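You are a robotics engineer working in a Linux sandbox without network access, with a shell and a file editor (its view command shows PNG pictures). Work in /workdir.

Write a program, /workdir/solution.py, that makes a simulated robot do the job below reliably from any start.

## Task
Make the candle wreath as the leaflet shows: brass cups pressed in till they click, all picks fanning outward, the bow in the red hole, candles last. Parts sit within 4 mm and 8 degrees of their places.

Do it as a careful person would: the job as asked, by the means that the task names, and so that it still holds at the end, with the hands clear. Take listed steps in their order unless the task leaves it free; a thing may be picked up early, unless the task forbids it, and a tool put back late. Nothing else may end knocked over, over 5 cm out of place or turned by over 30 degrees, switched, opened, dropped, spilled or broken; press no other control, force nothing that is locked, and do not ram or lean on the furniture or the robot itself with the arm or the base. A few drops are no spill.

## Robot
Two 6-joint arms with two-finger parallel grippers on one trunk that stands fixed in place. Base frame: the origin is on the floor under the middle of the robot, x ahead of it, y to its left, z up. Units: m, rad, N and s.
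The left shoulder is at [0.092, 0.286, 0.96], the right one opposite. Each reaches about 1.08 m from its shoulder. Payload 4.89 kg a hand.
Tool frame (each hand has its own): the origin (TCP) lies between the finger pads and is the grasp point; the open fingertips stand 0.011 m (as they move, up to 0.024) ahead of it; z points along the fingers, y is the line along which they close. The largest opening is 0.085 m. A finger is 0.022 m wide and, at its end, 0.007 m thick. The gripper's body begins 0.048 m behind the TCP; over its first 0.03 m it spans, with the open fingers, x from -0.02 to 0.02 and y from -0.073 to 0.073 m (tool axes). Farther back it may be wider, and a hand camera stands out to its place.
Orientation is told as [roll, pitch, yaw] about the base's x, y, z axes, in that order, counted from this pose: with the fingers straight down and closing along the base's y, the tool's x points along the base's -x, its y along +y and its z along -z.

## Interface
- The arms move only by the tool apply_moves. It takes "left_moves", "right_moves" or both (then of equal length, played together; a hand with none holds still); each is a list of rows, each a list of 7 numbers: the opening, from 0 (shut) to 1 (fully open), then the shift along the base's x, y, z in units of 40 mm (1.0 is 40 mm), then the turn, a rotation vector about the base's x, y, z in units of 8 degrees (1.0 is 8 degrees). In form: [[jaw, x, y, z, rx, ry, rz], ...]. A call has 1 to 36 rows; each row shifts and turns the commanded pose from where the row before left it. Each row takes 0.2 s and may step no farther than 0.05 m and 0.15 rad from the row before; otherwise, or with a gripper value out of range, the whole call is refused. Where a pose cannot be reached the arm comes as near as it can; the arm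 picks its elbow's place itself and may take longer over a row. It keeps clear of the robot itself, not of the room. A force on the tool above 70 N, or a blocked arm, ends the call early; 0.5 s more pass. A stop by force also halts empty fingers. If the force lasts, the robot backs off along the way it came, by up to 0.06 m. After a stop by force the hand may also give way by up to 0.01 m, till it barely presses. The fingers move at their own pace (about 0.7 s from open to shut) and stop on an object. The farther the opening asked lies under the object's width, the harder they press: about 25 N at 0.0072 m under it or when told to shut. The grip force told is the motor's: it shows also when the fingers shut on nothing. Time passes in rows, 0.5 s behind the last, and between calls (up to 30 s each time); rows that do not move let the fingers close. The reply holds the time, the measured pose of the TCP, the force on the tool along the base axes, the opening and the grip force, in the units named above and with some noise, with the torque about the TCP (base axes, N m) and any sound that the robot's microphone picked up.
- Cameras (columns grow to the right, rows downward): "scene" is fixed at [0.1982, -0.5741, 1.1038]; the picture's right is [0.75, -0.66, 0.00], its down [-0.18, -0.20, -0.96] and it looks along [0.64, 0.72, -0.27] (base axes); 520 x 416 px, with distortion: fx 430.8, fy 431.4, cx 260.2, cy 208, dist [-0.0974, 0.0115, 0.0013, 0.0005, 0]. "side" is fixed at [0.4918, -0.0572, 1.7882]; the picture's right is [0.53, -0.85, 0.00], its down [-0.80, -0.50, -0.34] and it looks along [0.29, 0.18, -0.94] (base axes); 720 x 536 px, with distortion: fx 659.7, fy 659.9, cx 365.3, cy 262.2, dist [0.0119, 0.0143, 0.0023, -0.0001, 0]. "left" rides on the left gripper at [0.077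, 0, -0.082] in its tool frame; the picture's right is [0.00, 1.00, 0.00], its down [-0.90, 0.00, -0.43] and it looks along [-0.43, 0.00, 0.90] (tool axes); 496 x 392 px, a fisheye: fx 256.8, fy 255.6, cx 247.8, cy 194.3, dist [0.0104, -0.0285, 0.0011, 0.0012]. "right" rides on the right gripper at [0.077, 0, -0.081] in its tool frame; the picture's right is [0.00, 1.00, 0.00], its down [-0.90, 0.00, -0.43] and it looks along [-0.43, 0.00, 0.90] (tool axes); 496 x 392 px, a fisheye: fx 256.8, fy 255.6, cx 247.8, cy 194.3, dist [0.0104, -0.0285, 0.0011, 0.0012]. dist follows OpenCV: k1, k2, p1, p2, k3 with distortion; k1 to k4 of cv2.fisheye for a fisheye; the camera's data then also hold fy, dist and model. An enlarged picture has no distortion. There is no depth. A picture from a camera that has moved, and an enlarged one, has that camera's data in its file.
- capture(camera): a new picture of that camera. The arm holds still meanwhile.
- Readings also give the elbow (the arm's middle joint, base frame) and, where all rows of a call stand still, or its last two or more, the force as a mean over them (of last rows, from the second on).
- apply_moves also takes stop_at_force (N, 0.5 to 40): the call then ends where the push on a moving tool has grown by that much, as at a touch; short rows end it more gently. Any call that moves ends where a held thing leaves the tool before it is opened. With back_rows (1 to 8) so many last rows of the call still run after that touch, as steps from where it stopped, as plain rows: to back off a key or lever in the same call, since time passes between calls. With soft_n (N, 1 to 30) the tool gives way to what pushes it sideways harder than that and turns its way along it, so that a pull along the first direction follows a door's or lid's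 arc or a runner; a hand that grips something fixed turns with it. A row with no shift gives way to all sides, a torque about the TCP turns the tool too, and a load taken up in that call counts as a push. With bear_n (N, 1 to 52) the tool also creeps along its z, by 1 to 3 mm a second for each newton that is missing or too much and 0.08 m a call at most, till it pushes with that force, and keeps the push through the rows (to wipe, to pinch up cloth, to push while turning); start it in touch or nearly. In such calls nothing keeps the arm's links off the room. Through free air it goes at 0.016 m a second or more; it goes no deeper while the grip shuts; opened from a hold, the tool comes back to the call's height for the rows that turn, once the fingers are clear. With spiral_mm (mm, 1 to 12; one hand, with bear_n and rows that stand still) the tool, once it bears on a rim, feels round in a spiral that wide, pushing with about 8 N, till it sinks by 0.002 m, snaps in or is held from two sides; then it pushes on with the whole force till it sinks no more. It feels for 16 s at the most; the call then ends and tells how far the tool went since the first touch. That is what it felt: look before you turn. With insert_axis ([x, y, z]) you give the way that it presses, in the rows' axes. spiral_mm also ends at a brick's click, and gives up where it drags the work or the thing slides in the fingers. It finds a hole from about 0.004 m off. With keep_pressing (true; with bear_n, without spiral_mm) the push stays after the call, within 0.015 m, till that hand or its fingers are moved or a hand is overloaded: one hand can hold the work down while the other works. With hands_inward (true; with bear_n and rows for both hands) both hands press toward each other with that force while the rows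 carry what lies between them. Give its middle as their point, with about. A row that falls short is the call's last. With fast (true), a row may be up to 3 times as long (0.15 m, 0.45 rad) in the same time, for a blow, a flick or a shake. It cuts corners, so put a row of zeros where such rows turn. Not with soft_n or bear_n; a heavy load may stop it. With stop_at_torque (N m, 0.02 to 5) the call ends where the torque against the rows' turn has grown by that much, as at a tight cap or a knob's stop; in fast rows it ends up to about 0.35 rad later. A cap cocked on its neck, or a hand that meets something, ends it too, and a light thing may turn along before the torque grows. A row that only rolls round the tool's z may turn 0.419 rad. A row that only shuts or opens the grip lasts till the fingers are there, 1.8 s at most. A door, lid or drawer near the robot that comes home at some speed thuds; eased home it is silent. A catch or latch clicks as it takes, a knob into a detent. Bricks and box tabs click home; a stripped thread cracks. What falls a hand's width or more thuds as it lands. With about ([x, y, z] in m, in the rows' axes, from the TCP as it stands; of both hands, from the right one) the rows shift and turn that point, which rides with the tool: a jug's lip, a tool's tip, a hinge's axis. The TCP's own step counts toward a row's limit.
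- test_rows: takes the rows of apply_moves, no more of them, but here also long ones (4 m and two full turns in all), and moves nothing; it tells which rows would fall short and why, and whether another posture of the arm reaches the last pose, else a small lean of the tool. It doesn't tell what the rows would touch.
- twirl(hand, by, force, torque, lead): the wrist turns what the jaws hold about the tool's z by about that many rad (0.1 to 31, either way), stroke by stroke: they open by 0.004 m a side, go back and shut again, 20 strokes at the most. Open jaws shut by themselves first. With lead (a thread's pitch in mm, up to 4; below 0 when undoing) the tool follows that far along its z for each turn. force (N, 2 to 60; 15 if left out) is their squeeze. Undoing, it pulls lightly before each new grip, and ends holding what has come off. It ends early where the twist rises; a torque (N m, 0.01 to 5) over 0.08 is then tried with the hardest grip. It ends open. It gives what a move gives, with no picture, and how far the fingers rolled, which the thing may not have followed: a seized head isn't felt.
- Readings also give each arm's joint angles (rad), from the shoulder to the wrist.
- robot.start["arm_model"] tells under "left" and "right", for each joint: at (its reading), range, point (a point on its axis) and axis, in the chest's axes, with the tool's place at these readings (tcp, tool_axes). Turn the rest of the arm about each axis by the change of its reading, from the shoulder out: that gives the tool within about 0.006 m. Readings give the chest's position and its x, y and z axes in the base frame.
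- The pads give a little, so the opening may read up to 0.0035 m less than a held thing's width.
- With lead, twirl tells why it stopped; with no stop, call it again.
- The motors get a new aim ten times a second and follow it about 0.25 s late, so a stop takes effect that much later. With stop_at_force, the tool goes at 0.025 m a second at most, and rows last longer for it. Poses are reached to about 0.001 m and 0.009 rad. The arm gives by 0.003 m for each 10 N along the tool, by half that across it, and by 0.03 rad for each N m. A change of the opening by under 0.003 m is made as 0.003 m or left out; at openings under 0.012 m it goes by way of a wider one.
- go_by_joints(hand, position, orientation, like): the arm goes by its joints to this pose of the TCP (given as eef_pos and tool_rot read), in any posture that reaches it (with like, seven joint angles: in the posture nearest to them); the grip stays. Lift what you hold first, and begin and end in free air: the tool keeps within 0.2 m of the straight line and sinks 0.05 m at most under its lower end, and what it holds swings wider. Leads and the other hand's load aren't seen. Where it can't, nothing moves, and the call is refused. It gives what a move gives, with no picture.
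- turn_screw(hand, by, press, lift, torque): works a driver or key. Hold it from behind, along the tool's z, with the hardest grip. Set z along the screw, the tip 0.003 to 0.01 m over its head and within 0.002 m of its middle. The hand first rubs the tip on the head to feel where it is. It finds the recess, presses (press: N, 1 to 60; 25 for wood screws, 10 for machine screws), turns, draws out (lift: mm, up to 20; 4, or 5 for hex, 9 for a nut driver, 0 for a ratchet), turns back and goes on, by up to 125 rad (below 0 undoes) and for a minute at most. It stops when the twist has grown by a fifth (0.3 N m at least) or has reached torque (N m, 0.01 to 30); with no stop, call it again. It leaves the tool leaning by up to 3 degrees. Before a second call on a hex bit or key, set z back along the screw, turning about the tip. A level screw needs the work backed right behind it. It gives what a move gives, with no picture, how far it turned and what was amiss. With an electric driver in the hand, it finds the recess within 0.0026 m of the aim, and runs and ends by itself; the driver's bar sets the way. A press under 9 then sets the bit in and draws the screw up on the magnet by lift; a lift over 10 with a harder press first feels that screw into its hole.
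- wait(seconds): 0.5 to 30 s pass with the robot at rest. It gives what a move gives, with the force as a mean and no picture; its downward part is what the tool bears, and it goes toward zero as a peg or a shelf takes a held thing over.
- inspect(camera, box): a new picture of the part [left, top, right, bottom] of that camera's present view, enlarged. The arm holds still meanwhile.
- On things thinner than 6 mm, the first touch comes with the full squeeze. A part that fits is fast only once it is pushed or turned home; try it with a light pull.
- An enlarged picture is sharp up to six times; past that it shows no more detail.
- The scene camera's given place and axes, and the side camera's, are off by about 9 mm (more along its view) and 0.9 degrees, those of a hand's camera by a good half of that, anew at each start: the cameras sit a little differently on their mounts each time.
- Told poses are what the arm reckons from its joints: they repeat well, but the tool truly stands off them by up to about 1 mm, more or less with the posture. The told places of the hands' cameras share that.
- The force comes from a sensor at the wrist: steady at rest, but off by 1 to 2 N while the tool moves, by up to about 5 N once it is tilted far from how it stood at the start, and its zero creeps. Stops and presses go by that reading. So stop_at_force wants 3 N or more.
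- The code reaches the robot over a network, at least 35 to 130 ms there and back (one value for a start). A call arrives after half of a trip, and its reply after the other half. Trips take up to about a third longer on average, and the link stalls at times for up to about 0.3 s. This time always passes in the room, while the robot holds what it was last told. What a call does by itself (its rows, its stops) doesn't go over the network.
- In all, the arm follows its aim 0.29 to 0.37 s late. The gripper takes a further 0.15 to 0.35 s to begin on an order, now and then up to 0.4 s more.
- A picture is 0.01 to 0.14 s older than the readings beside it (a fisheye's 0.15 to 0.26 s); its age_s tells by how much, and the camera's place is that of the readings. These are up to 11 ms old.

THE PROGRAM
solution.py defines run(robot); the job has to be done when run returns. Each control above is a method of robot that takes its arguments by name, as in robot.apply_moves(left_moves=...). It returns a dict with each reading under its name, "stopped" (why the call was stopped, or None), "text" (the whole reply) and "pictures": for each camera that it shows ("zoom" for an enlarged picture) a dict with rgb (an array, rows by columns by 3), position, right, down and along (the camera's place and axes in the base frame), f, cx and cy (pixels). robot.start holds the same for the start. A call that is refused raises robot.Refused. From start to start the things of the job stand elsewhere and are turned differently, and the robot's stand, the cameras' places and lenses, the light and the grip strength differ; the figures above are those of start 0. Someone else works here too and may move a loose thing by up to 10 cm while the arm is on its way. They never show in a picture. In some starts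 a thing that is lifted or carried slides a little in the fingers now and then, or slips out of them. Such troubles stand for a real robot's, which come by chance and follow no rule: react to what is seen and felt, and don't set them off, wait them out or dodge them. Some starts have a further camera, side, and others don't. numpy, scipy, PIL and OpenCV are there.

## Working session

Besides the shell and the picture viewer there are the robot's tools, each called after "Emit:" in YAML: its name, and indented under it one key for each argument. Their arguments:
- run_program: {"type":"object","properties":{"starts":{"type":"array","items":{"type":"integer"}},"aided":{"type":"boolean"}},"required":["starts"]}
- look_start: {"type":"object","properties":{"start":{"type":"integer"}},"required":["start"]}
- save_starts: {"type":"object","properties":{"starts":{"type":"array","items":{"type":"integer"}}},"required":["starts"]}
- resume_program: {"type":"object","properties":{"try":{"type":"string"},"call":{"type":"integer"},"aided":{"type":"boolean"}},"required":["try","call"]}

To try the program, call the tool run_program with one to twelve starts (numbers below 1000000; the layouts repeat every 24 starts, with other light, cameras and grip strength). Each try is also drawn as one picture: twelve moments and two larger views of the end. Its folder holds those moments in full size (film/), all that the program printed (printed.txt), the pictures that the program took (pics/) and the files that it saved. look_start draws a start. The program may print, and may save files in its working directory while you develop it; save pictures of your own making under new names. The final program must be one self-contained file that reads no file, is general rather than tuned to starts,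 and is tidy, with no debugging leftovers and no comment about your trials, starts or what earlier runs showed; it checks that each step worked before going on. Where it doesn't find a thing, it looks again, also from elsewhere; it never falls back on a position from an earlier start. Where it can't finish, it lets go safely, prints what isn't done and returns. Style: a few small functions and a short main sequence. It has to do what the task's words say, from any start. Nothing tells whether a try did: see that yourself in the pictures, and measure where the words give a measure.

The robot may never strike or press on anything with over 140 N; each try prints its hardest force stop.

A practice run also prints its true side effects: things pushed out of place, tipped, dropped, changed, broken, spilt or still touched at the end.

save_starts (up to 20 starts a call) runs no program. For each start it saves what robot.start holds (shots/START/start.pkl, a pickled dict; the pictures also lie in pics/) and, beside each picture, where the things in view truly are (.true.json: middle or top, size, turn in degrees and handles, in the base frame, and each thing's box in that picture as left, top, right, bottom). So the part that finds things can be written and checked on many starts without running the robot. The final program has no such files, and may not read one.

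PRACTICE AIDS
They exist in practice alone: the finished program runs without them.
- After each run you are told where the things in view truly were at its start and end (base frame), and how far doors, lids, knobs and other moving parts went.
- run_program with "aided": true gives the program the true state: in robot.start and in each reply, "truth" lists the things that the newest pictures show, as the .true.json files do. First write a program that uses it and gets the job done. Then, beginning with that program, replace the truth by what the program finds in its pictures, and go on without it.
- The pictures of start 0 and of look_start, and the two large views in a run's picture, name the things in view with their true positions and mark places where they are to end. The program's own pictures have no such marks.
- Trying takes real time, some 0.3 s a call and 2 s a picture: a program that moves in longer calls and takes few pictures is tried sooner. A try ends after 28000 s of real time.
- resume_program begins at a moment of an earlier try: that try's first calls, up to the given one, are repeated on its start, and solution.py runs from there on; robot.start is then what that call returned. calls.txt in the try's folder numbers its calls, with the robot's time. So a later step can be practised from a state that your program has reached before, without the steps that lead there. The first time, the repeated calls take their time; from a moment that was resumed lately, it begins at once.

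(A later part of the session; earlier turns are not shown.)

View /workdir/v/a.png

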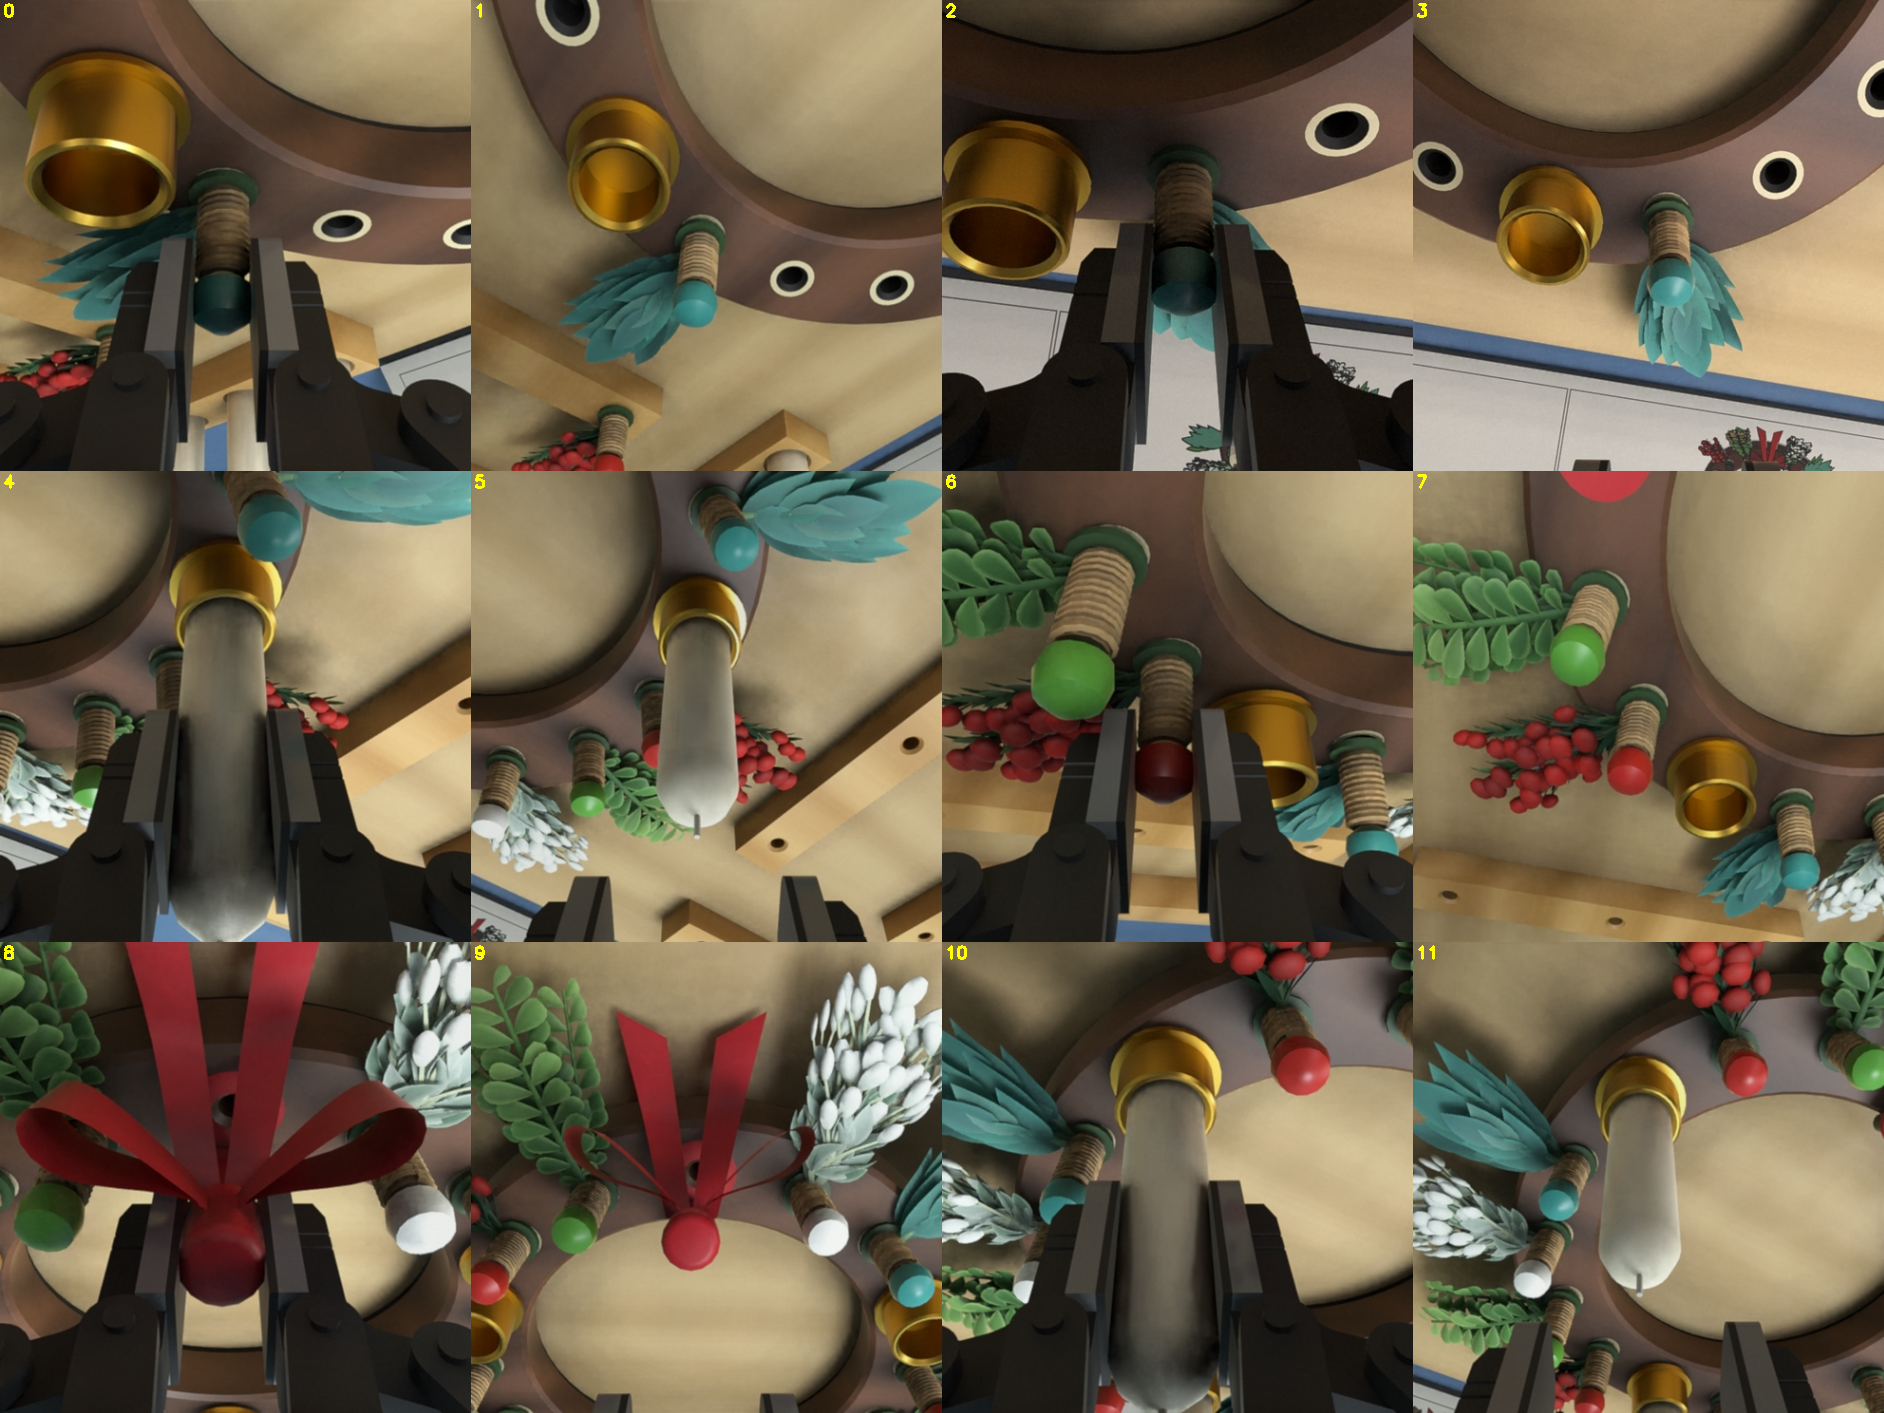

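View /workdir/runs/007_start5/film.png

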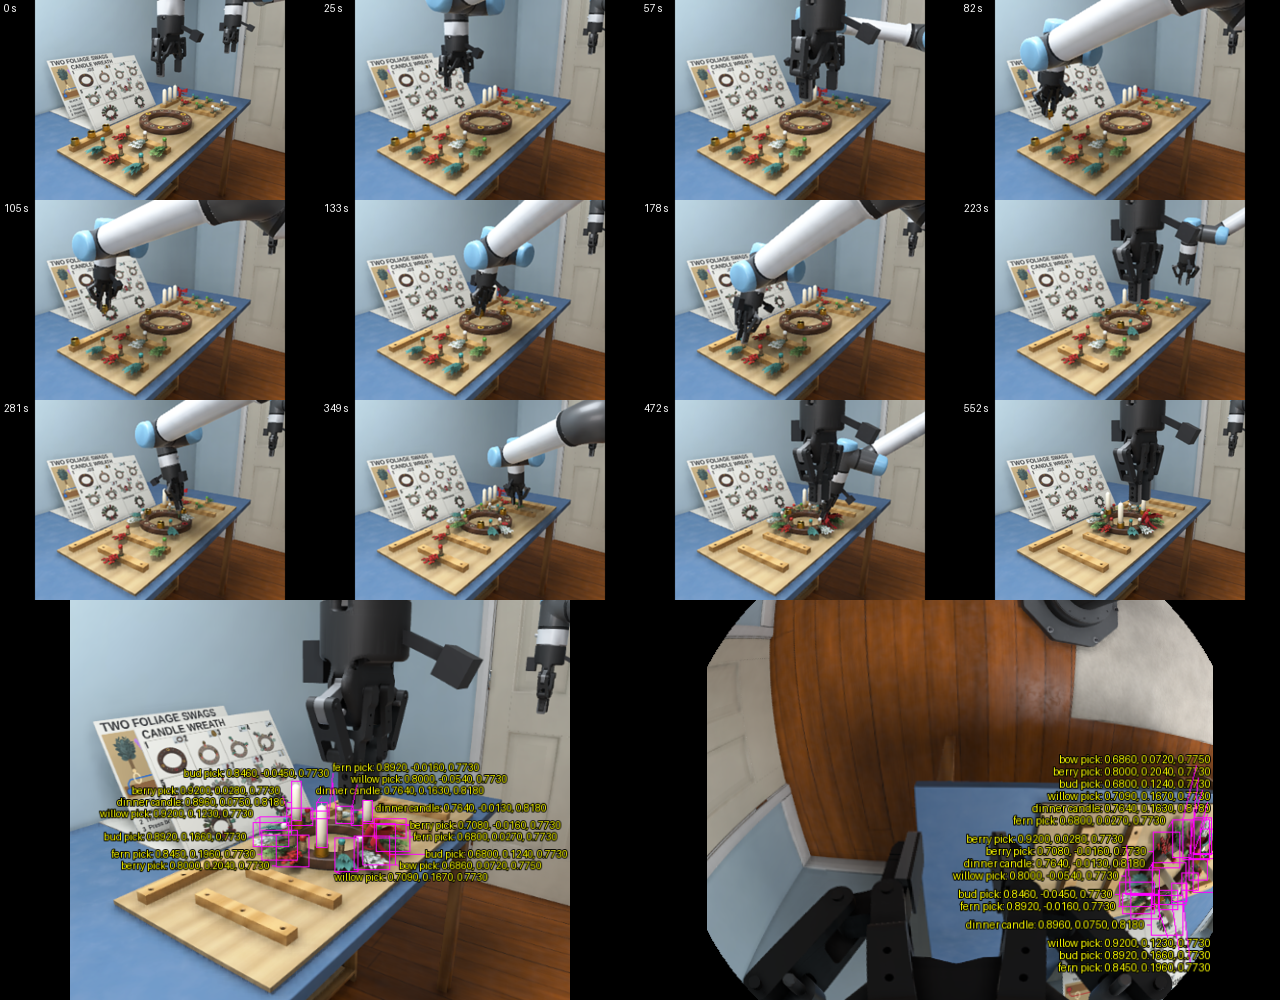

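```bash
cd /workdir; ls; cat base.py; cat ring.py; cat proto.py
```

```text
base.py
cal3.npy
e1.py
e2.py
lib.py
mont.py
pics
proto.py
ring.py
runs
sh.py
shots
solution.py
start0
t1.py
t2.py
t3.py
t4.py
t5.py
t6.py
t7.py
t8.py
v
import numpy as np, cv2, json, time, pickle
from scipy.spatial.transform import Rotation as Rot
DOWN=np.diag([-1.,1.,-1.])
def ori(yaw,tilt=0.):
    return Rot.from_euler('yz',[-tilt,yaw],degrees=True).as_matrix()@DOWN
def project(p,P):
    P=np.asarray(P,float)-np.asarray(p['position'])
    x,y,z=P@np.asarray(p['right']),P@np.asarray(p['down']),P@np.asarray(p['along'])
    m=p.get('model');d=p.get('dist')
    if m=='fisheye':
        r=np.hypot(x,y)+1e-12;t=np.arctan2(r,z);s=t*(1+d[0]*t**2+d[1]*t**4+d[2]*t**6+d[3]*t**8)/r
        a,b=x*s,y*s
    else:
        a,b=x/z,y/z
        if m=='radial':
            r2=a*a+b*b;k=1+d[0]*r2+d[1]*r2**2+d[4]*r2**3
            a,b=a*k+2*d[2]*a*b+d[3]*(r2+2*a*a),b*k+d[2]*(r2+2*b*b)+2*d[3]*a*b
    return np.stack([p['f']*a+p['cx'],p.get('fy',p['f'])*b+p['cy']],-1)
LOG=[]
class Hand:
    def __init__(s,robot,name):
        s.robot,s.name=robot,name;s.jaw=1.;s.read(robot.start)
    def read(s,r):
        s.r=r;s.p=np.array(r[s.name+'_eef_pos']);s.R=Rot.from_euler('xyz',r[s.name+'_tool_rot']).as_matrix()@DOWN
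        s.f=np.array(r[s.name+'_contact_force']);s.w=r[s.name+'_gripper_width']
    def go(s,*poses,jaw=None,step=.035,hold=1,**kw):
        if jaw is not None:s.jaw=jaw
        rows=[];p,R=s.p,s.R
        for q,Q in poses:
            q=p if q is None else np.array(q);Q=R if Q is None else Q
            d=q-p;w=Rot.from_matrix(Q@R.T).as_rotvec()
            n=int(max(np.linalg.norm(d)/step,np.linalg.norm(w)/.13))+1
            rows+=[[s.jaw,*(d/n/.04),*(np.degrees(w)/n/8)]]*n;p,R=q,Q
        rows+=[[s.jaw,0,0,0,0,0,0]]*hold
        while rows:
            t=time.time()
            r=s.robot.apply_moves(**{s.name+'_moves':[[float(x) for x in w] for w in rows[:36]]},**kw);rows=rows[36:];s.read(r)
            print(s.name[0],r['t'],s.p,'err',np.round((s.p-p)*1e3,1),'rot',np.round(Rot.from_matrix(s.R@R.T).as_rotvec(degrees=True),2),'F',s.f,'w',s.w,r[s.name+'_gripper_force'],'stop',r['stopped'])
            x=[l for l in r['text'].split('\n') if not l.startswith(('left_','right_','chest','t:')) and 'joints allow' not in l]
            if x:print('   TEXT',x)
            if r['stopped']:break
        return r
    def shot(s,box=None,tag=''):
        t=time.time()
        r=s.robot.capture(camera=s.name) if box is None else s.robot.inspect(camera=s.name,box=[int(b) for b in box])
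        p=r['pictures'][s.name if box is None else 'zoom']
        print('shot',tag)
        LOG.append(dict(p,hand=s.name,p=s.p,R=s.R,tag=tag));pickle.dump(LOG,open('log.pkl','wb'))
        return p
    def zoom(s,P,half,tag=''):
        c=dict(s.robot.start['pictures'][s.name]);st=Hand(s.robot,s.name)
        u=project(c,st.p+st.R@s.R.T@(np.array(P)-s.p))
        return s.shot([max(0,u[0]-half*1.26),max(0,u[1]-half),min(495,u[0]+half*1.26),min(391,u[1]+half)],tag)
from scipy.optimize import least_squares
RING_RADIUS=.095
def rays(p,uv):
    uv=np.asarray(uv,float)
    a=(uv[...,0]-p['cx'])/p['f'];b=(uv[...,1]-p['cy'])/p.get('fy',p['f'])
    if p.get('model')=='fisheye':
        r=np.hypot(a,b)+1e-9;t=r.copy()
        for _ in range(8): t=r/np.polyval([*p['dist'][::-1],1],t*t)
        a,b,c=a/r*np.sin(t),b/r*np.sin(t),np.cos(t)
    else: c=np.ones_like(a)
    return a[...,None]*p['right']+b[...,None]*p['down']+c[...,None]*p['along']
def hit(p,uv,z):
    d=rays(p,uv);return p['position']+d*((z-p['position'][2])/d[...,2])[...,None]
def sample(p,P,img=None):
    uv=project(p,P).astype('f');sh=uv.shape[:-1];uv=uv.reshape(-1,sh[-1],2)
    img=p['rgb'].astype('f') if img is None else img
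    return cv2.remap(img,uv[...,0],uv[...,1],cv2.INTER_LINEAR).reshape(sh+img.shape[2:])
def circle(n):
    a=np.arange(n)*2*np.pi/n;return np.stack([np.cos(a),np.sin(a),0*a],1)
def holes(r,R=RING_RADIUS):
    return r[:3]+R*Rot.from_euler('z',r[3]).apply(circle(16))
def corr(p,m):
    A=np.stack([p['right'],p['down'],p['along']],1);B=A@Rot.from_rotvec(m[3:6]).as_matrix()
    return dict(p,position=p['position']+A@m[:3],right=B[:,0],down=B[:,1],along=B[:,2])
def find_ring(p):
    g=np.log(p['rgb'].max(2).astype('f')+20)
    k=np.max([cv2.GaussianBlur(g,(0,0),s*1.8)-cv2.GaussianBlur(g,(0,0),s) for s in (1.2,1.8,2.7,4)],0)
    v,u=np.nonzero((k==cv2.dilate(k,np.ones((7,7))))&(k>.12))
    o=np.argsort(-k[v,u])[:150];d=rays(p,np.stack([u,v],1)[o]);d=d[d[:,2]<-.3]
    q=(d[:,0]+1j*d[:,1])/-d[:,2];turn=np.exp(2j*np.pi*np.arange(16)/16);best=(9,None)
    for a in q:
        c=(q-a*turn[3])/(1-turn[3]);h=RING_RADIUS/(abs(a-c)+1e-9);c=c[(h>.12)&(h<.7)]
        if not len(c):continue
        e=abs((c[:,None]+(a-c)[:,None]*turn)[...,None]-q)/abs(a-c)[:,None,None]
        s=np.exp(-(e.min(2)/.08)**2).sum(1);i=s.argmax()
        if s[i]>best[0]:
            ok=e[i].min(1)<.1;best=s[i],np.linalg.lstsq(np.stack([turn*0+1,turn],1)[ok],q[e[i].argmin(1)[ok]],rcond=None)[0]
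    if best[1] is None:return None
    c,a=best[1];h=RING_RADIUS/abs(a);r=np.array([*(p['position']+h*np.array([c.real,c.imag,-1])),np.angle(a)])
    col=np.median(sample(p,holes(r)[:,None]+.0095*circle(16)),1)
    s=[col[i,0]-2*col[i,1]+sum(col[(i+j)%16,1] for j in(3,8,13))/3 for i in range(16)]
    r[3]+=np.argmax(s)*np.pi/8
    return r
def hole_centre(p,P,reach=.003):
    g=cv2.GaussianBlur(p['rgb'].max(2).astype('f'),(0,0),.7);C=circle(32);P=np.array(P)
    s=np.arange(-reach,reach+1e-6,.0005);G=P+np.stack([*np.meshgrid(s,s),np.zeros((len(s),)*2)],-1).reshape(-1,3)
    P=G[(sample(p,G[:,None]+.0067*C,g)-sample(p,G[:,None]+.0043*C,g)).mean(1).argmax()]
    r=np.arange(.004,.007,.0001)
    for _ in range(2):
        d=np.gradient(sample(p,P+r[:,None]*C[:,None],g),axis=1).clip(0)**4+1e-9;e=d@r/d.sum(1)
        s=np.linalg.lstsq(C+[0,0,1],e,rcond=None)[0];P=P+[s[0],s[1],0]
    ok=np.std(e-(C+[0,0,1])@s)<.0003 and abs(s[2]-.0055)<.0006
    return P if ok else None
def calibrate(views,ring,freeR=False):
    x=np.r_[ring,np.zeros(6),RING_RADIUS]
    for reach in(.009,.002):
        obs=[]
        for p in views:
            q=corr(p,x[4:10])
            D=[(i,hole_centre(q,P,reach)) for i,P in enumerate(holes(x[:4],x[10]))];D=[d for d in D if d[1] is not None]
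            obs.append((p,[d[0] for d in D],project(q,[d[1] for d in D])))
        f=lambda x:np.concatenate([(project(corr(p,x[4:10]),holes(x[:4],x[10])[i])-o).ravel() for p,i,o in obs]+[x[4:10]/[.003,.003,.003,.008,.008,.008],[(x[10]-RING_RADIUS)*(1 if freeR else 1e6)]])
        s=least_squares(f,x,loss='soft_l1',f_scale=.5);x=s.x
    print('calib',x.round(4).tolist(),np.std(s.fun).round(3),[len(o[1]) for o in obs])
    return x[:4],x[4:10]
import itertools
UP=np.array([0,0,1.])
def spin(deg): return Rot.from_euler('z',deg,degrees=True).as_matrix()
def wrap(a): return (a+180)%360-180
class Arm:
    def __init__(s,robot,name):
        s.robot,s.name=robot,name;s.side=1 if name=='left' else -1;s.jaw=1.
        s.base=np.array(robot.start['arm_model'][name]['point'][0])+robot.start['chest position']
        s.read(robot.start);s.cmd=s.p;s.C=s.R;s.yaw=0;s.tilt=0;s.m=np.zeros(6);s.parked=False
    def read(s,r):
        s.r=r;s.p=np.array(r[s.name+'_eef_pos']);s.R=Rot.from_euler('xyz',r[s.name+'_tool_rot']).as_matrix()@DOWN
        s.f=np.array(r[s.name+'_contact_force']);s.w=r[s.name+'_gripper_width']
    def stretch(s,p,R):
        z=R[:,2];W=p-.242*z-s.base;d=np.arctan2(W[1],W[0])+s.side*np.arcsin(.134/np.hypot(W[0],W[1]))
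        a=np.cross(z,[-np.sin(d),np.cos(d),0]);W=W-.1*a/np.linalg.norm(a)
        return np.hypot(W[0]*np.cos(d)+W[1]*np.sin(d),W[2]),np.degrees(d)
    def go(s,*poses,width=None,step=.035,hold=1,**kw):
        if width is not None:s.jaw=width/.085
        rows=[]
        for q,*o in poses:
            yaw,tilt=o if o else(s.yaw,s.tilt);q=np.array(q,float)
            n=int(max(np.linalg.norm(q-s.cmd)/step,np.hypot(yaw-s.yaw,tilt-s.tilt)/7))+1
            for t in np.arange(1,n+1)/n:
                C=ori(s.yaw+t*(yaw-s.yaw),s.tilt+t*(tilt-s.tilt))
                rows.append([s.jaw,*((q-s.cmd)/n/.04),*(Rot.from_matrix(C@s.C.T).as_rotvec(degrees=True)/8)]);s.C=C
            s.cmd,s.yaw,s.tilt=q,yaw,tilt
        rows+=[[s.jaw,0,0,0,0,0,0]]*hold;s.parked=False
        while rows:
            r=s.robot.apply_moves(**{s.name+'_moves':[[float(x) for x in w] for w in rows[:36]]},**kw);rows=rows[36:];s.read(r)
            x=[l for l in r['text'].split('\n') if not l.startswith(('left_','right_','chest','t:')) and 'joints allow' not in l]
            print(' ',s.name[0],r['t'],s.p,'err',np.round((s.p-s.cmd)*1e3,1),'rot',np.round(Rot.from_matrix(s.R@s.C.T).as_rotvec(degrees=True),1),'F',s.f,'w',s.w,kw or '',r['stopped'] or '',x or '')
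            if r['stopped']:break
        if r['stopped'] or kw.get('bear_n') or kw.get('soft_n'):s.cmd=s.p
        return r
    def shot(s,box=None,tag='',**info):
        r=s.robot.capture(camera=s.name) if box is None else s.robot.inspect(camera=s.name,box=[int(b) for b in box])
        p=r['pictures'][s.name if box is None else 'zoom'];s.truth=r.get('truth')
        LOG.append(dict(p,hand=s.name,p=s.p,R=s.R,tag=tag,m=s.m,truth=s.truth,**info))
        return corr(p,s.m)
    def zoom(s,P,half,tag='',**info):
        c=dict(s.robot.start['pictures'][s.name]);st=Arm(s.robot,s.name)
        u=project(c,st.p+st.R@s.R.T@(np.array(P)-s.p))
        return s.shot([max(0,u[0]-half),max(0,u[1]-half),min(495,u[0]+half),min(391,u[1]+half)],tag,**info)
    def view(s,P,yaw,tilt,dist):
        Q=ori(yaw,tilt);s.go((np.array(P)-Q@(np.array([-.33,0,.94])*dist+[.077,0,-.082]),yaw,tilt))
    def park(s):
        if not s.parked:s.go(([.5,.48*s.side,1.03],0,0))
        s.parked=True
def stand(kind):
    if kind=='cup':return [(0,0,.0165,.003),(0,0,.014,.022)]
    if kind=='candle':return [(0,0,.0105,.098)]
    if kind=='bow':return [(0,0,.0085,.04),(.016,0,.006,.04),*[(x,s*y,r,h) for s in(1,-1) for x,y,r,h in((.022,.014,.006,.048),(.032,.026,.008,.054),(.04,.012,.01,.015),(.06,.02,.01,.008))]]
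    return [(0,0,.007,.037),(.016,0,.007,.013),(.028,0,.013,.018),(.042,0,.018,.021),(.055,.008,.015,.021),(.055,-.008,.015,.021)]
def pillars(parts):
    return np.array([[*(q['at']+spin(q['yaw'])@[x,y,h]),r] for q in parts for x,y,r,h in stand(q['kind'])])
def hull(width):
    P=[(x,s*(width/2+y),z) for s in(1,-1) for x in(-.011,0,.011) for y,z in((0,.024),(.007,.024),(.013,.015),(.015,0),(.017,-.012),(.031,-.025),(.02,-.025))]
    P+=[(x,y,-.048) for x in(-.02,.02) for y in(-.07,-.035,0,.035,.07)]
    P+=[(.077+a*.9+c*.43,b,-.082+a*.43-c*.9) for a in(-.024,0,.024) for b in(-.024,0,.024) for c in(-.003,.028)]
    return np.array(P)
def clearance(P,O):
    d=np.hypot(P[:,None,0]-O[:,0],P[:,None,1]-O[:,1])-O[:,3];h=P[:,None,2]-O[:,2]
    return np.where((d>0)&(h>0),np.hypot(d,h),np.maximum(d,h)).min()
SPEC={'cup':dict(dia=.028,low=.005,open=.042,peg=.014),'candle':dict(dia=.021,low=.05,open=.035,peg=.017),'bow':dict(dia=.017,low=.019,open=.028,peg=.014),'pick':dict(dia=.014,low=.018,open=.026,peg=.014)}
def spec(q):return SPEC.get(q['kind'],SPEC['pick'])
def hold_at(q,yaw,tilt):
    t=np.radians(tilt);return UP*(spec(q)['low']+.012*np.cos(t)+.011*abs(np.sin(t)))-.012*ori(yaw,tilt)[:,2]
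def pose_cost(arm,q,yaw,tilt,O):
    R=ori(yaw,tilt);p=q['at']+hold_at(q,yaw,tilt);L,d=arm.stretch(p+UP*.08,R)
    if L>.805 or abs(yaw-d)>160:return np.inf
    c=clearance(p+hull(spec(q)['open'])@R.T,O)
    return max(0,L-.76)*60+(max(0,.008-c)/.004)**2+(abs(yaw-d)/160)**2+(100 if c<0 else 0)+max(0,-arm.side*p[1])*12
def plan(arms,q,goal,parts):
    others=[o for o in parts if o is not q];O=pillars(others);best=(np.inf,)
    own=lambda q:np.vstack([O,pillars([q])[1:]]) if q['kind'] not in('cup','candle') else O
    A,B=own(q),own(goal)
    for arm in arms:
        if arm.stretch(q['at'],ori(0,35))[0]>.9:continue
        for tilt in(0,10,15,20,25,30,35):
            ys=np.arange(-180,181,10);a=np.array([pose_cost(arm,q,y,tilt,A) for y in ys])+((tilt-10)/20)**2
            if q['kind'] in('cup','candle'):
                b=np.array([pose_cost(arm,goal,y,tilt,B) for y in ys]);c=a[:,None]+b+(abs(ys[:,None]-ys)/90)**2
                i,j=np.unravel_index(c.argmin(),c.shape);best=min(best,(c[i,j],arm,ys[i],ys[j],tilt),key=lambda t:t[0])
            else:
                for y,c in zip(ys,a):
                    if c>=best[0]:continue
                    y2=wrap(y+goal['yaw']-q['yaw'])
                    c+=pose_cost(arm,goal,y2,tilt,B)+(wrap(y-q['yaw'])/80)**2+((y2-y)/150)**2
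                    best=min(best,(c,arm,y,y2,tilt),key=lambda t:t[0])
    return best
STEPS=[('cup',(8,3,13)),('willow',(4,9,14)),('bud',(5,10,15)),('fern',(6,11,1)),('berry',(7,12,2)),('bow',(0,)),('candle',(8,3,13))]
def layout(ring):
    Z=spin(np.degrees(ring[3])-180);L=[]
    def add(k,x,y,yaw=0,z=-.006):L.append(dict(kind=k,at=ring[:3]+Z@[x,y,z],yaw=yaw+np.degrees(ring[3])-180,placed=False))
    for k,x,y in(('berry',.035,.1985),('bud',-.048,.198),('fern',-.13,.1985),('willow',.035,.3185),('berry',-.047,.3185),('willow',-.129,.318)):add(k,x,y,90)
    for k,x,y in(('berry',.033,-.1985),('fern',-.048,-.1985),('bud',-.13,-.198),('willow',.033,-.318),('fern',-.048,-.318),('bud',-.13,-.3185)):add(k,x,y,-90)
    for y in(.2258,.2958,.3658):add('cup',.125,y)
    for y in(-.174,-.225,-.276):add('candle',.125,y,0,-.023)
    add('bow',.125,-.332,-90)
    return L
def goal_of(kind,k,ring):
    return dict(kind=kind,at=holes(ring)[k]+UP*(.005 if kind=='candle' else 0),yaw=np.degrees(ring[3])+22.5*k,placed=True)
def assign(arms,kind,ks,ring,parts):
    Q=[q for q in parts if q['kind']==kind and not q['placed']]
    P={(i,k):plan(arms,q,goal_of(kind,k,ring),parts) for i,q in enumerate(Q) for k in ks}
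    best=min(itertools.permutations(range(len(Q)),len(ks)),key=lambda o:sum(P[i,k][0] for i,k in zip(o,ks)))
    return Q[best[0]],P[best[0],ks[0]]
def cal(h):
    h.go(([.66,.05*h.side,1.08],0,0),width=.085)
    ring=find_ring(h.shot(tag='find'));V=[];h.ring=ring;d0=h.stretch(ring[:3],ori(0))[1]
    for yaw,tilt,d in((0,25,.25),(-80,12,.27),(80,12,.27),(130*h.side,0,.26)):
        h.view(ring[:3],d0+yaw,tilt,d);V.append(h.zoom(ring[:3],30/d,'ring'))
    h.ring,h.m=calibrate(V,ring)
    for x,y,yaw,tilt in((.0,.2,0,0),(.0,.34,0,0),(.1,.3,0,10),(-.06,.27,0,-15)):
        h.view(h.ring[:3]+[x,y*h.side,0],yaw,tilt,.3);h.shot(tag='survey',ring=h.ring)
    h.park()
def report(h,q):
    for t in sorted(h.truth or [],key=lambda t:np.linalg.norm(np.array(t['centre'])[:2]-q['at'][:2]-(spin(q['yaw'])[:2,0]*.033 if 'pick' in t['name'] else 0)))[:1]:print('   truth',t['name'],t['centre'],t['yaw'],t['tilt'],t['foot_top_z'],'want',round(wrap(q['yaw']),1))
def transfer(h,q,k,y1,y2,tilt):
    S=spec(q);g=goal_of(q['kind'],k,h.ring);top=h.ring[2]+.15
    src=layout(h.ring)[q['i']];a=src['at']+hold_at(q,y1,tilt);b=g['at']+hold_at(q,y2,tilt)
    h.go(([*a[:2],max(top-.02,a[2]+.07)],y1,tilt),width=S['open'])
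    h.zoom(src['at']+UP*(.06 if q['kind']=='candle' else .02),85,'src',part=src)
    h.go((a+UP*.03,),(a,),step=.02)
    h.go(width=0);h.shot([160,130,340,310],'grip',part=src)
    lift=.105 if q['kind'] in('bow','candle') else .075
    r=h.go((a+UP*.02,),(a+UP*(lift+.006),),step=.02)
    if not r['stopped']:r=h.go((b+UP*lift,y2,tilt),(b+UP*.05,))
    h.shot([160,130,340,310],'hover',part=g)
    if r['stopped'] or h.w<.008:
        print('LOST');h.go((h.cmd+UP*.08,),width=.085);h.shot(tag='lost');h.go(hold=10);h.shot(tag='lost');print(h.truth);return
    h.go((b+UP*(S['peg']+.006),),hold=0)
    r=h.go((b-UP*.006,),stop_at_force=8,step=.004,hold=0)
    if h.p[2]-b[2]>.004 or q['kind']=='cup':
        if h.p[2]-b[2]>S['peg']-.003:h.go(hold=2,bear_n=12,spiral_mm=4,insert_axis=[0,0,-1])
        if q['kind']=='cup':h.go((h.cmd-UP*.02,),stop_at_force=22,step=.004,hold=0)
    print('   depth',round((h.p[2]-b[2])*1e3,1))
    h.go(hold=2);h.shot([160,130,340,310],'seat',part=g)
    h.go(width=S['open'])
    h.go((h.cmd+UP*.04,),([*b[:2],max(top-.02,b[2]+.07)],),step=.02)
    h.zoom(g['at']+UP*(.06 if q['kind']=='candle' else .02),85,'done',part=g);report(h,g)
def run(robot):
  try:
    arms=[Arm(robot,'left'),Arm(robot,'right')]
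    arms[1].park()
    for h in arms:cal(h)
    ring=arms[0].ring;parts=layout(ring)
    for i,q in enumerate(parts):q['i']=i
    for kind,ks in STEPS:
        for n,k in enumerate(ks):
            q,(c,h,y1,y2,tilt)=assign(arms,kind,ks[n:],ring,parts)
            print(kind,k,h.name,round(c,1),y1,round(y2),tilt)
            for o in arms:
                if o is not h:o.park()
            transfer(h,q,k,y1,y2,tilt);q.update(goal_of(kind,k,ring))
    for h in arms:h.park()
    arms[0].view(ring[:3],0,0,.33);arms[0].zoom(ring[:3],140,'final');arms[0].park()
  finally:pickle.dump(LOG,open('log.pkl','wb'))
```

```bash
cd /workdir; cat lib.py mont.py sh.py; ls runs runs/007_start5 shots/0 shots/0/pics
```

```text
import numpy as np, cv2, json, pickle
def project(p,P):
    P=np.asarray(P,float)-np.asarray(p['position'])
    x,y,z=P@np.asarray(p['right']),P@np.asarray(p['down']),P@np.asarray(p['along'])
    m=p.get('model');d=p.get('dist')
    if m=='fisheye':
        r=np.hypot(x,y)+1e-12;t=np.arctan2(r,z);s=t*(1+d[0]*t**2+d[1]*t**4+d[2]*t**6+d[3]*t**8)/r
        a,b=x*s,y*s
    else:
        a,b=x/z,y/z
        if m=='radial':
            r2=a*a+b*b;k=1+d[0]*r2+d[1]*r2**2+d[4]*r2**3
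            a,b=a*k+2*d[2]*a*b+d[3]*(r2+2*a*a),b*k+d[2]*(r2+2*b*b)+2*d[3]*a*b
    return np.stack([p['f']*a+p['cx'],p.get('fy',p['f'])*b+p['cy']],-1)
def top(p,c,z,hw,hh,res):
    xs=c[0]-np.arange(-hh,hh,res);ys=c[1]-np.arange(-hw,hw,res)
    X,Y=np.meshgrid(xs,ys,indexing='ij')
    uv=project(p,np.stack([X,Y,np.full_like(X,z)],-1)).astype(np.float32)
    return cv2.remap(p['rgb'],uv[...,0],uv[...,1],cv2.INTER_CUBIC)
def load(f):
    p=json.load(open(f.replace('.png','.json')));p['rgb']=cv2.imread(f)[...,::-1].copy()
    for k in('position','right','down','along'):p[k]=np.array(p[k])
    return p
def ray(p,uv):
    uv=np.asarray(uv,float)
    a=(uv[...,0]-p['cx'])/p['f'];b=(uv[...,1]-p['cy'])/p.get('fy',p['f'])
    d=a[...,None]*p['right']+b[...,None]*p['down']+p['along']
    return d/np.linalg.norm(d,axis=-1,keepdims=True)
def hit(p,uv,z):
    d=ray(p,uv);return p['position']+d*((z-p['position'][2])/d[...,2])[...,None]
def boardy(s):
    import glob
    for f in glob.glob(f'shots/{s}/pics/*.true.json'):
        for t in json.load(open(f))['things']:
            if t['name']=='bow pick': return t['centre'][1]+0.361
import sys,cv2,numpy as np
def mont(files,out,cols,scale=1.0,labels=True):
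    ims=[cv2.imread(f) if isinstance(f,str) else f for f in files]
    ims=[i for i in ims if i is not None]
    ims=[cv2.resize(i,None,fx=scale,fy=scale,interpolation=cv2.INTER_CUBIC if scale>1 else cv2.INTER_AREA) for i in ims]
    H=max(i.shape[0] for i in ims);W=max(i.shape[1] for i in ims)
    rows=(len(ims)+cols-1)//cols
    M=np.zeros((rows*H,cols*W,3),np.uint8)
    for k,i in enumerate(ims):
        M[k//cols*H:k//cols*H+i.shape[0],k%cols*W:k%cols*W+i.shape[1]]=i
        if labels: cv2.putText(M,str(k),(k%cols*W+3,k//cols*H+16),0,.55,(0,255,255),2)
    cv2.imwrite(out,M)
if __name__=='__main__':
    mont(sys.argv[4:],sys.argv[1],int(sys.argv[2]),float(sys.argv[3]))
import sys,pickle,glob
from mont import mont
d=glob.glob('runs/%s'%sys.argv[1])[0]
L=pickle.load(open(d+'/log.pkl','rb'))
I=[l['rgb'][...,::-1].copy() for l in L if l['tag'] in sys.argv[2].split(',')]
if len(sys.argv)>3:I=eval('I[%s]'%sys.argv[3]) if ':' in sys.argv[3] else [I[int(i)] for i in sys.argv[3].split(',')]
out=sys.argv[4] if len(sys.argv)>4 else 'a'
mont(I,'v/%s.png'%out,min(4,len(I)) if len(I)<=16 else 6,(.95 if len(I)>2 else 1.6) if len(I)<=16 else .62)
runs:
003_start1
004_start0
005_start3
006_start3
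007_start0
007_start10
007_start2
007_start5

runs/007_start5:
calls.txt
film
film.png
log.pkl
pics
printed.txt
solution.py

shots/0:
pics
start.pkl

shots/0/pics:
000_left.json
000_left.png
000_left.true.json
000_right.json
000_right.png
000_right.true.json
000_scene.json
000_scene.png
000_scene.true.json
000_side.json
000_side.png
000_side.true.json
```

View /workdir/start0/pics/000_side.png

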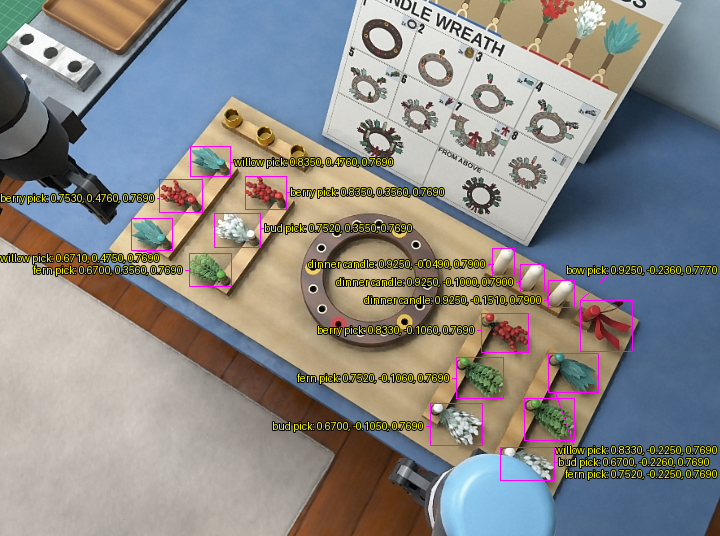

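View /workdir/start0/pics/000_scene.png

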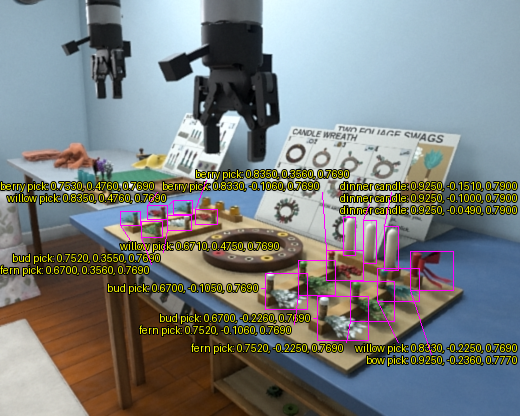

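```bash
cd /workdir; grep -v "^  [lr] " runs/007_start5/printed.txt | head -120; cat shots/0/pics/000_side.true.json | head -c 3000
```

```text
calib [0.8001, 0.0766, 0.7656, 3.1414, -0.002, 0.0031, 0.0011, -0.0045, -0.0048, -0.0106, 0.095] 0.335 [16, 16, 16, 16]
calib [0.7989, 0.0754, 0.7649, 3.1417, 0.0008, -0.0014, -0.0087, -0.006, 0.0079, 0.0022, 0.095] 0.323 [16, 16, 16, 16]
cup 8 left 0.1 0 0 15
   depth -1.4
   truth dinner candle [0.925, -0.099, 0.79] -90.0 0 [0.741, 0.839] want -0.0
cup 3 left 0.1 -10 -10 10
   depth 0.2
   truth fern pick [0.752, -0.155, 0.769] -90.0 3 [0.742, 0.797] want -112.5
cup 13 left 0.0 0 0 10
   depth -0.5
   truth bud pick [0.752, 0.306, 0.769] 90.0 3 [0.742, 0.797] want 112.5
willow 4 right 1.8 -50 -50 25
   depth -0.9
   truth willow pick [0.8, -0.054, 0.774] -90.0 7 [0.743, 0.804] want -90.0
willow 9 left 1.9 80 12 20
   depth -0.7
   truth willow pick [0.919, 0.125, 0.773] 23.0 8 [0.742, 0.804] want 22.5
willow 14 left 2.5 80 125 20
   depth -0.4
   truth willow pick [0.709, 0.167, 0.773] 135.0 8 [0.742, 0.804] want 135.0
bud 5 right 1.4 -60 -38 15
   depth -1.4
   truth bud pick [0.849, -0.044, 0.773] -69.0 7 [0.743, 0.804] want -67.5
bud 10 left 1.4 70 25 20
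   depth 0.6
   truth bud pick [0.891, 0.167, 0.773] 45.0 9 [0.741, 0.804] want 45.0
bud 15 left 4.1 -60 -172 15
   depth -0.6
   truth bud pick [0.681, 0.125, 0.773] 156.0 7 [0.743, 0.804] want 157.5
fern 6 right 1.8 -50 -5 25
   depth -1.3
   truth fern pick [0.892, -0.016, 0.773] -45.0 9 [0.74, 0.805] want -45.0
fern 11 left 1.5 70 48 20
   depth -0.1
   truth fern pick [0.848, 0.195, 0.773] 70.0 8 [0.743, 0.804] want 67.5
fern 1 left 2.6 -90 -158 10
   depth -0.6
   truth fern pick [0.681, 0.027, 0.773] -158.0 7 [0.743, 0.804] want -157.5
berry 7 left 2.4 70 -42 25
   depth -0.0
   truth berry pick [0.919, 0.026, 0.773] -21.0 8 [0.742, 0.804] want -22.5
berry 12 left 2.0 70 70 25
   depth -0.8
   truth berry pick [0.8, 0.204, 0.773] 91.0 8 [0.743, 0.804] want 90.0
berry 2 right 3.3 -30 -75 25
   depth -0.4
   truth berry pick [0.708, -0.015, 0.773] -137.0 8 [0.742, 0.804] want -135.0
bow 0 right 9.2 90 0 15
   depth 1.4
   truth bow pick [0.686, 0.072, 0.775] -180.0 29 [0.728, 0.822] want -180.0
candle 8 right 2.1 60 40 30
   depth -1.1
   truth dinner candle [0.896, 0.075, 0.818] -110.0 0 [0.769, 0.867] want 0.0
candle 3 right 0.0 30 30 10
   depth -0.9
   truth dinner candle [0.764, -0.013, 0.818] -90.0 0 [0.769, 0.867] want -112.5
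candle 13 right 2.2 30 40 15
   depth -0.0
   truth dinner candle [0.764, 0.163, 0.818] -80.0 0 [0.769, 0.867] want 112.5
{"time_s": 0.0, "things": [{"name": "dinner candle", "centre": [0.925, -0.049, 0.79], "size": [0.021, 0.021, 0.098], "yaw": -90.0, "tilt": 0, "foot_top_z": [0.741, 0.839], "box": [492, 248, 514, 275]}, {"name": "dinner candle", "centre": [0.925, -0.1, 0.79], "size": [0.021, 0.021, 0.098], "yaw": -90.0, "tilt": 0, "foot_top_z": [0.741, 0.839], "box": [520, 264, 544, 291]}, {"name": "dinner candle", "centre": [0.925, -0.151, 0.79], "size": [0.021, 0.021, 0.098], "yaw": -90.0, "tilt": 0, "foot_top_z": [0.741, 0.839], "box": [548, 280, 574, 307]}, {"name": "willow pick", "centre": [0.835, 0.476, 0.769], "size": [0.08, 0.042, 0.051], "yaw": 90.0, "tilt": 3, "foot_top_z": [0.742, 0.797], "box": [190, 146, 230, 176]}, {"name": "willow pick", "centre": [0.833, -0.225, 0.769], "size": [0.08, 0.042, 0.051], "yaw": -90.0, "tilt": 2, "foot_top_z": [0.742, 0.797], "box": [548, 353, 598, 392]}, {"name": "willow pick", "centre": [0.671, 0.475, 0.769], "size": [0.08, 0.042, 0.051], "yaw": 90.0, "tilt": 2, "foot_top_z": [0.742, 0.797], "box": [131, 218, 172, 250]}, {"name": "bud pick", "centre": [0.67, -0.226, 0.769], "size": [0.08, 0.049, 0.051], "yaw": -90.0, "tilt": 3, "foot_top_z": [0.742, 0.797], "box": [500, 447, 554, 480]}, {"name": "bud pick", "centre": [0.67, -0.105, 0.769], "size": [0.08, 0.049, 0.051], "yaw": -90.0, "tilt": 2, "foot_top_z": [0.742, 0.797], "box": [430, 403, 482, 445]}, {"name": "bud pick", "centre": [0.752, 0.355, 0.769], "size": [0.08, 0.049, 0.051], "yaw": 90.0, "tilt": 2, "foot_top_z": [0.742, 0.797], "box": [214, 213, 260, 247]}, {"name": "fern pick", "centre": [0.752, -0.106, 0.769], "size": [0.08, 0.045, 0.051], "yaw": -90.0, "tilt":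 2, "foot_top_z": [0.742, 0.797], "box": [456, 357, 503, 398]}, {"name": "fern pick", "centre": [0.752, -0.225, 0.769], "size": [0.08, 0.045, 0.051], "yaw": -90.0, "tilt": 2, "foot_top_z": [0.742, 0.797], "box": [524, 398, 574, 440]}, {"name": "fern pick", "centre": [0.67, 0.356, 0.769], "size": [0.08, 0.045, 0.051], "yaw": 90.0, "tilt": 2, "foot_top_z": [0.742, 0.797], "box": [189, 253, 231, 286]}, {"name": "berry pick", "centre": [0.833, -0.106, 0.769], "size": [0.08, 0.042, 0.051], "yaw": -90.0, "tilt": 2, "foot_top_z": [0.742, 0.797], "box": [481, 313, 528, 352]}, {"name": "berry pick", "centre": [0.753, 0.476, 0.769], "size": [0.08, 0.042, 0.051], "yaw": 90.0, "tilt": 3, "foot_top_z": [0.742, 0.797], "box": [159, 179, 202, 212]}, {"name": "berry pick", "centre": [0.835, 0.356, 0.769], "size": [0.08, 0.042, 0.051], "yaw": 90.0, "tilt": 3, "foot_top_z": [0.742, 0.797], "box": [245, 176, 286, 209]}, {"name": "bow pick", "centre": [0.925, -0.236, 0.777], "size": [0.078, 0.066, 0.065], "yaw": -90.0, "tilt": 2, "foot_top_z": [0.742, 0.811], "box": [580, 300, 632, 351]}]}
```

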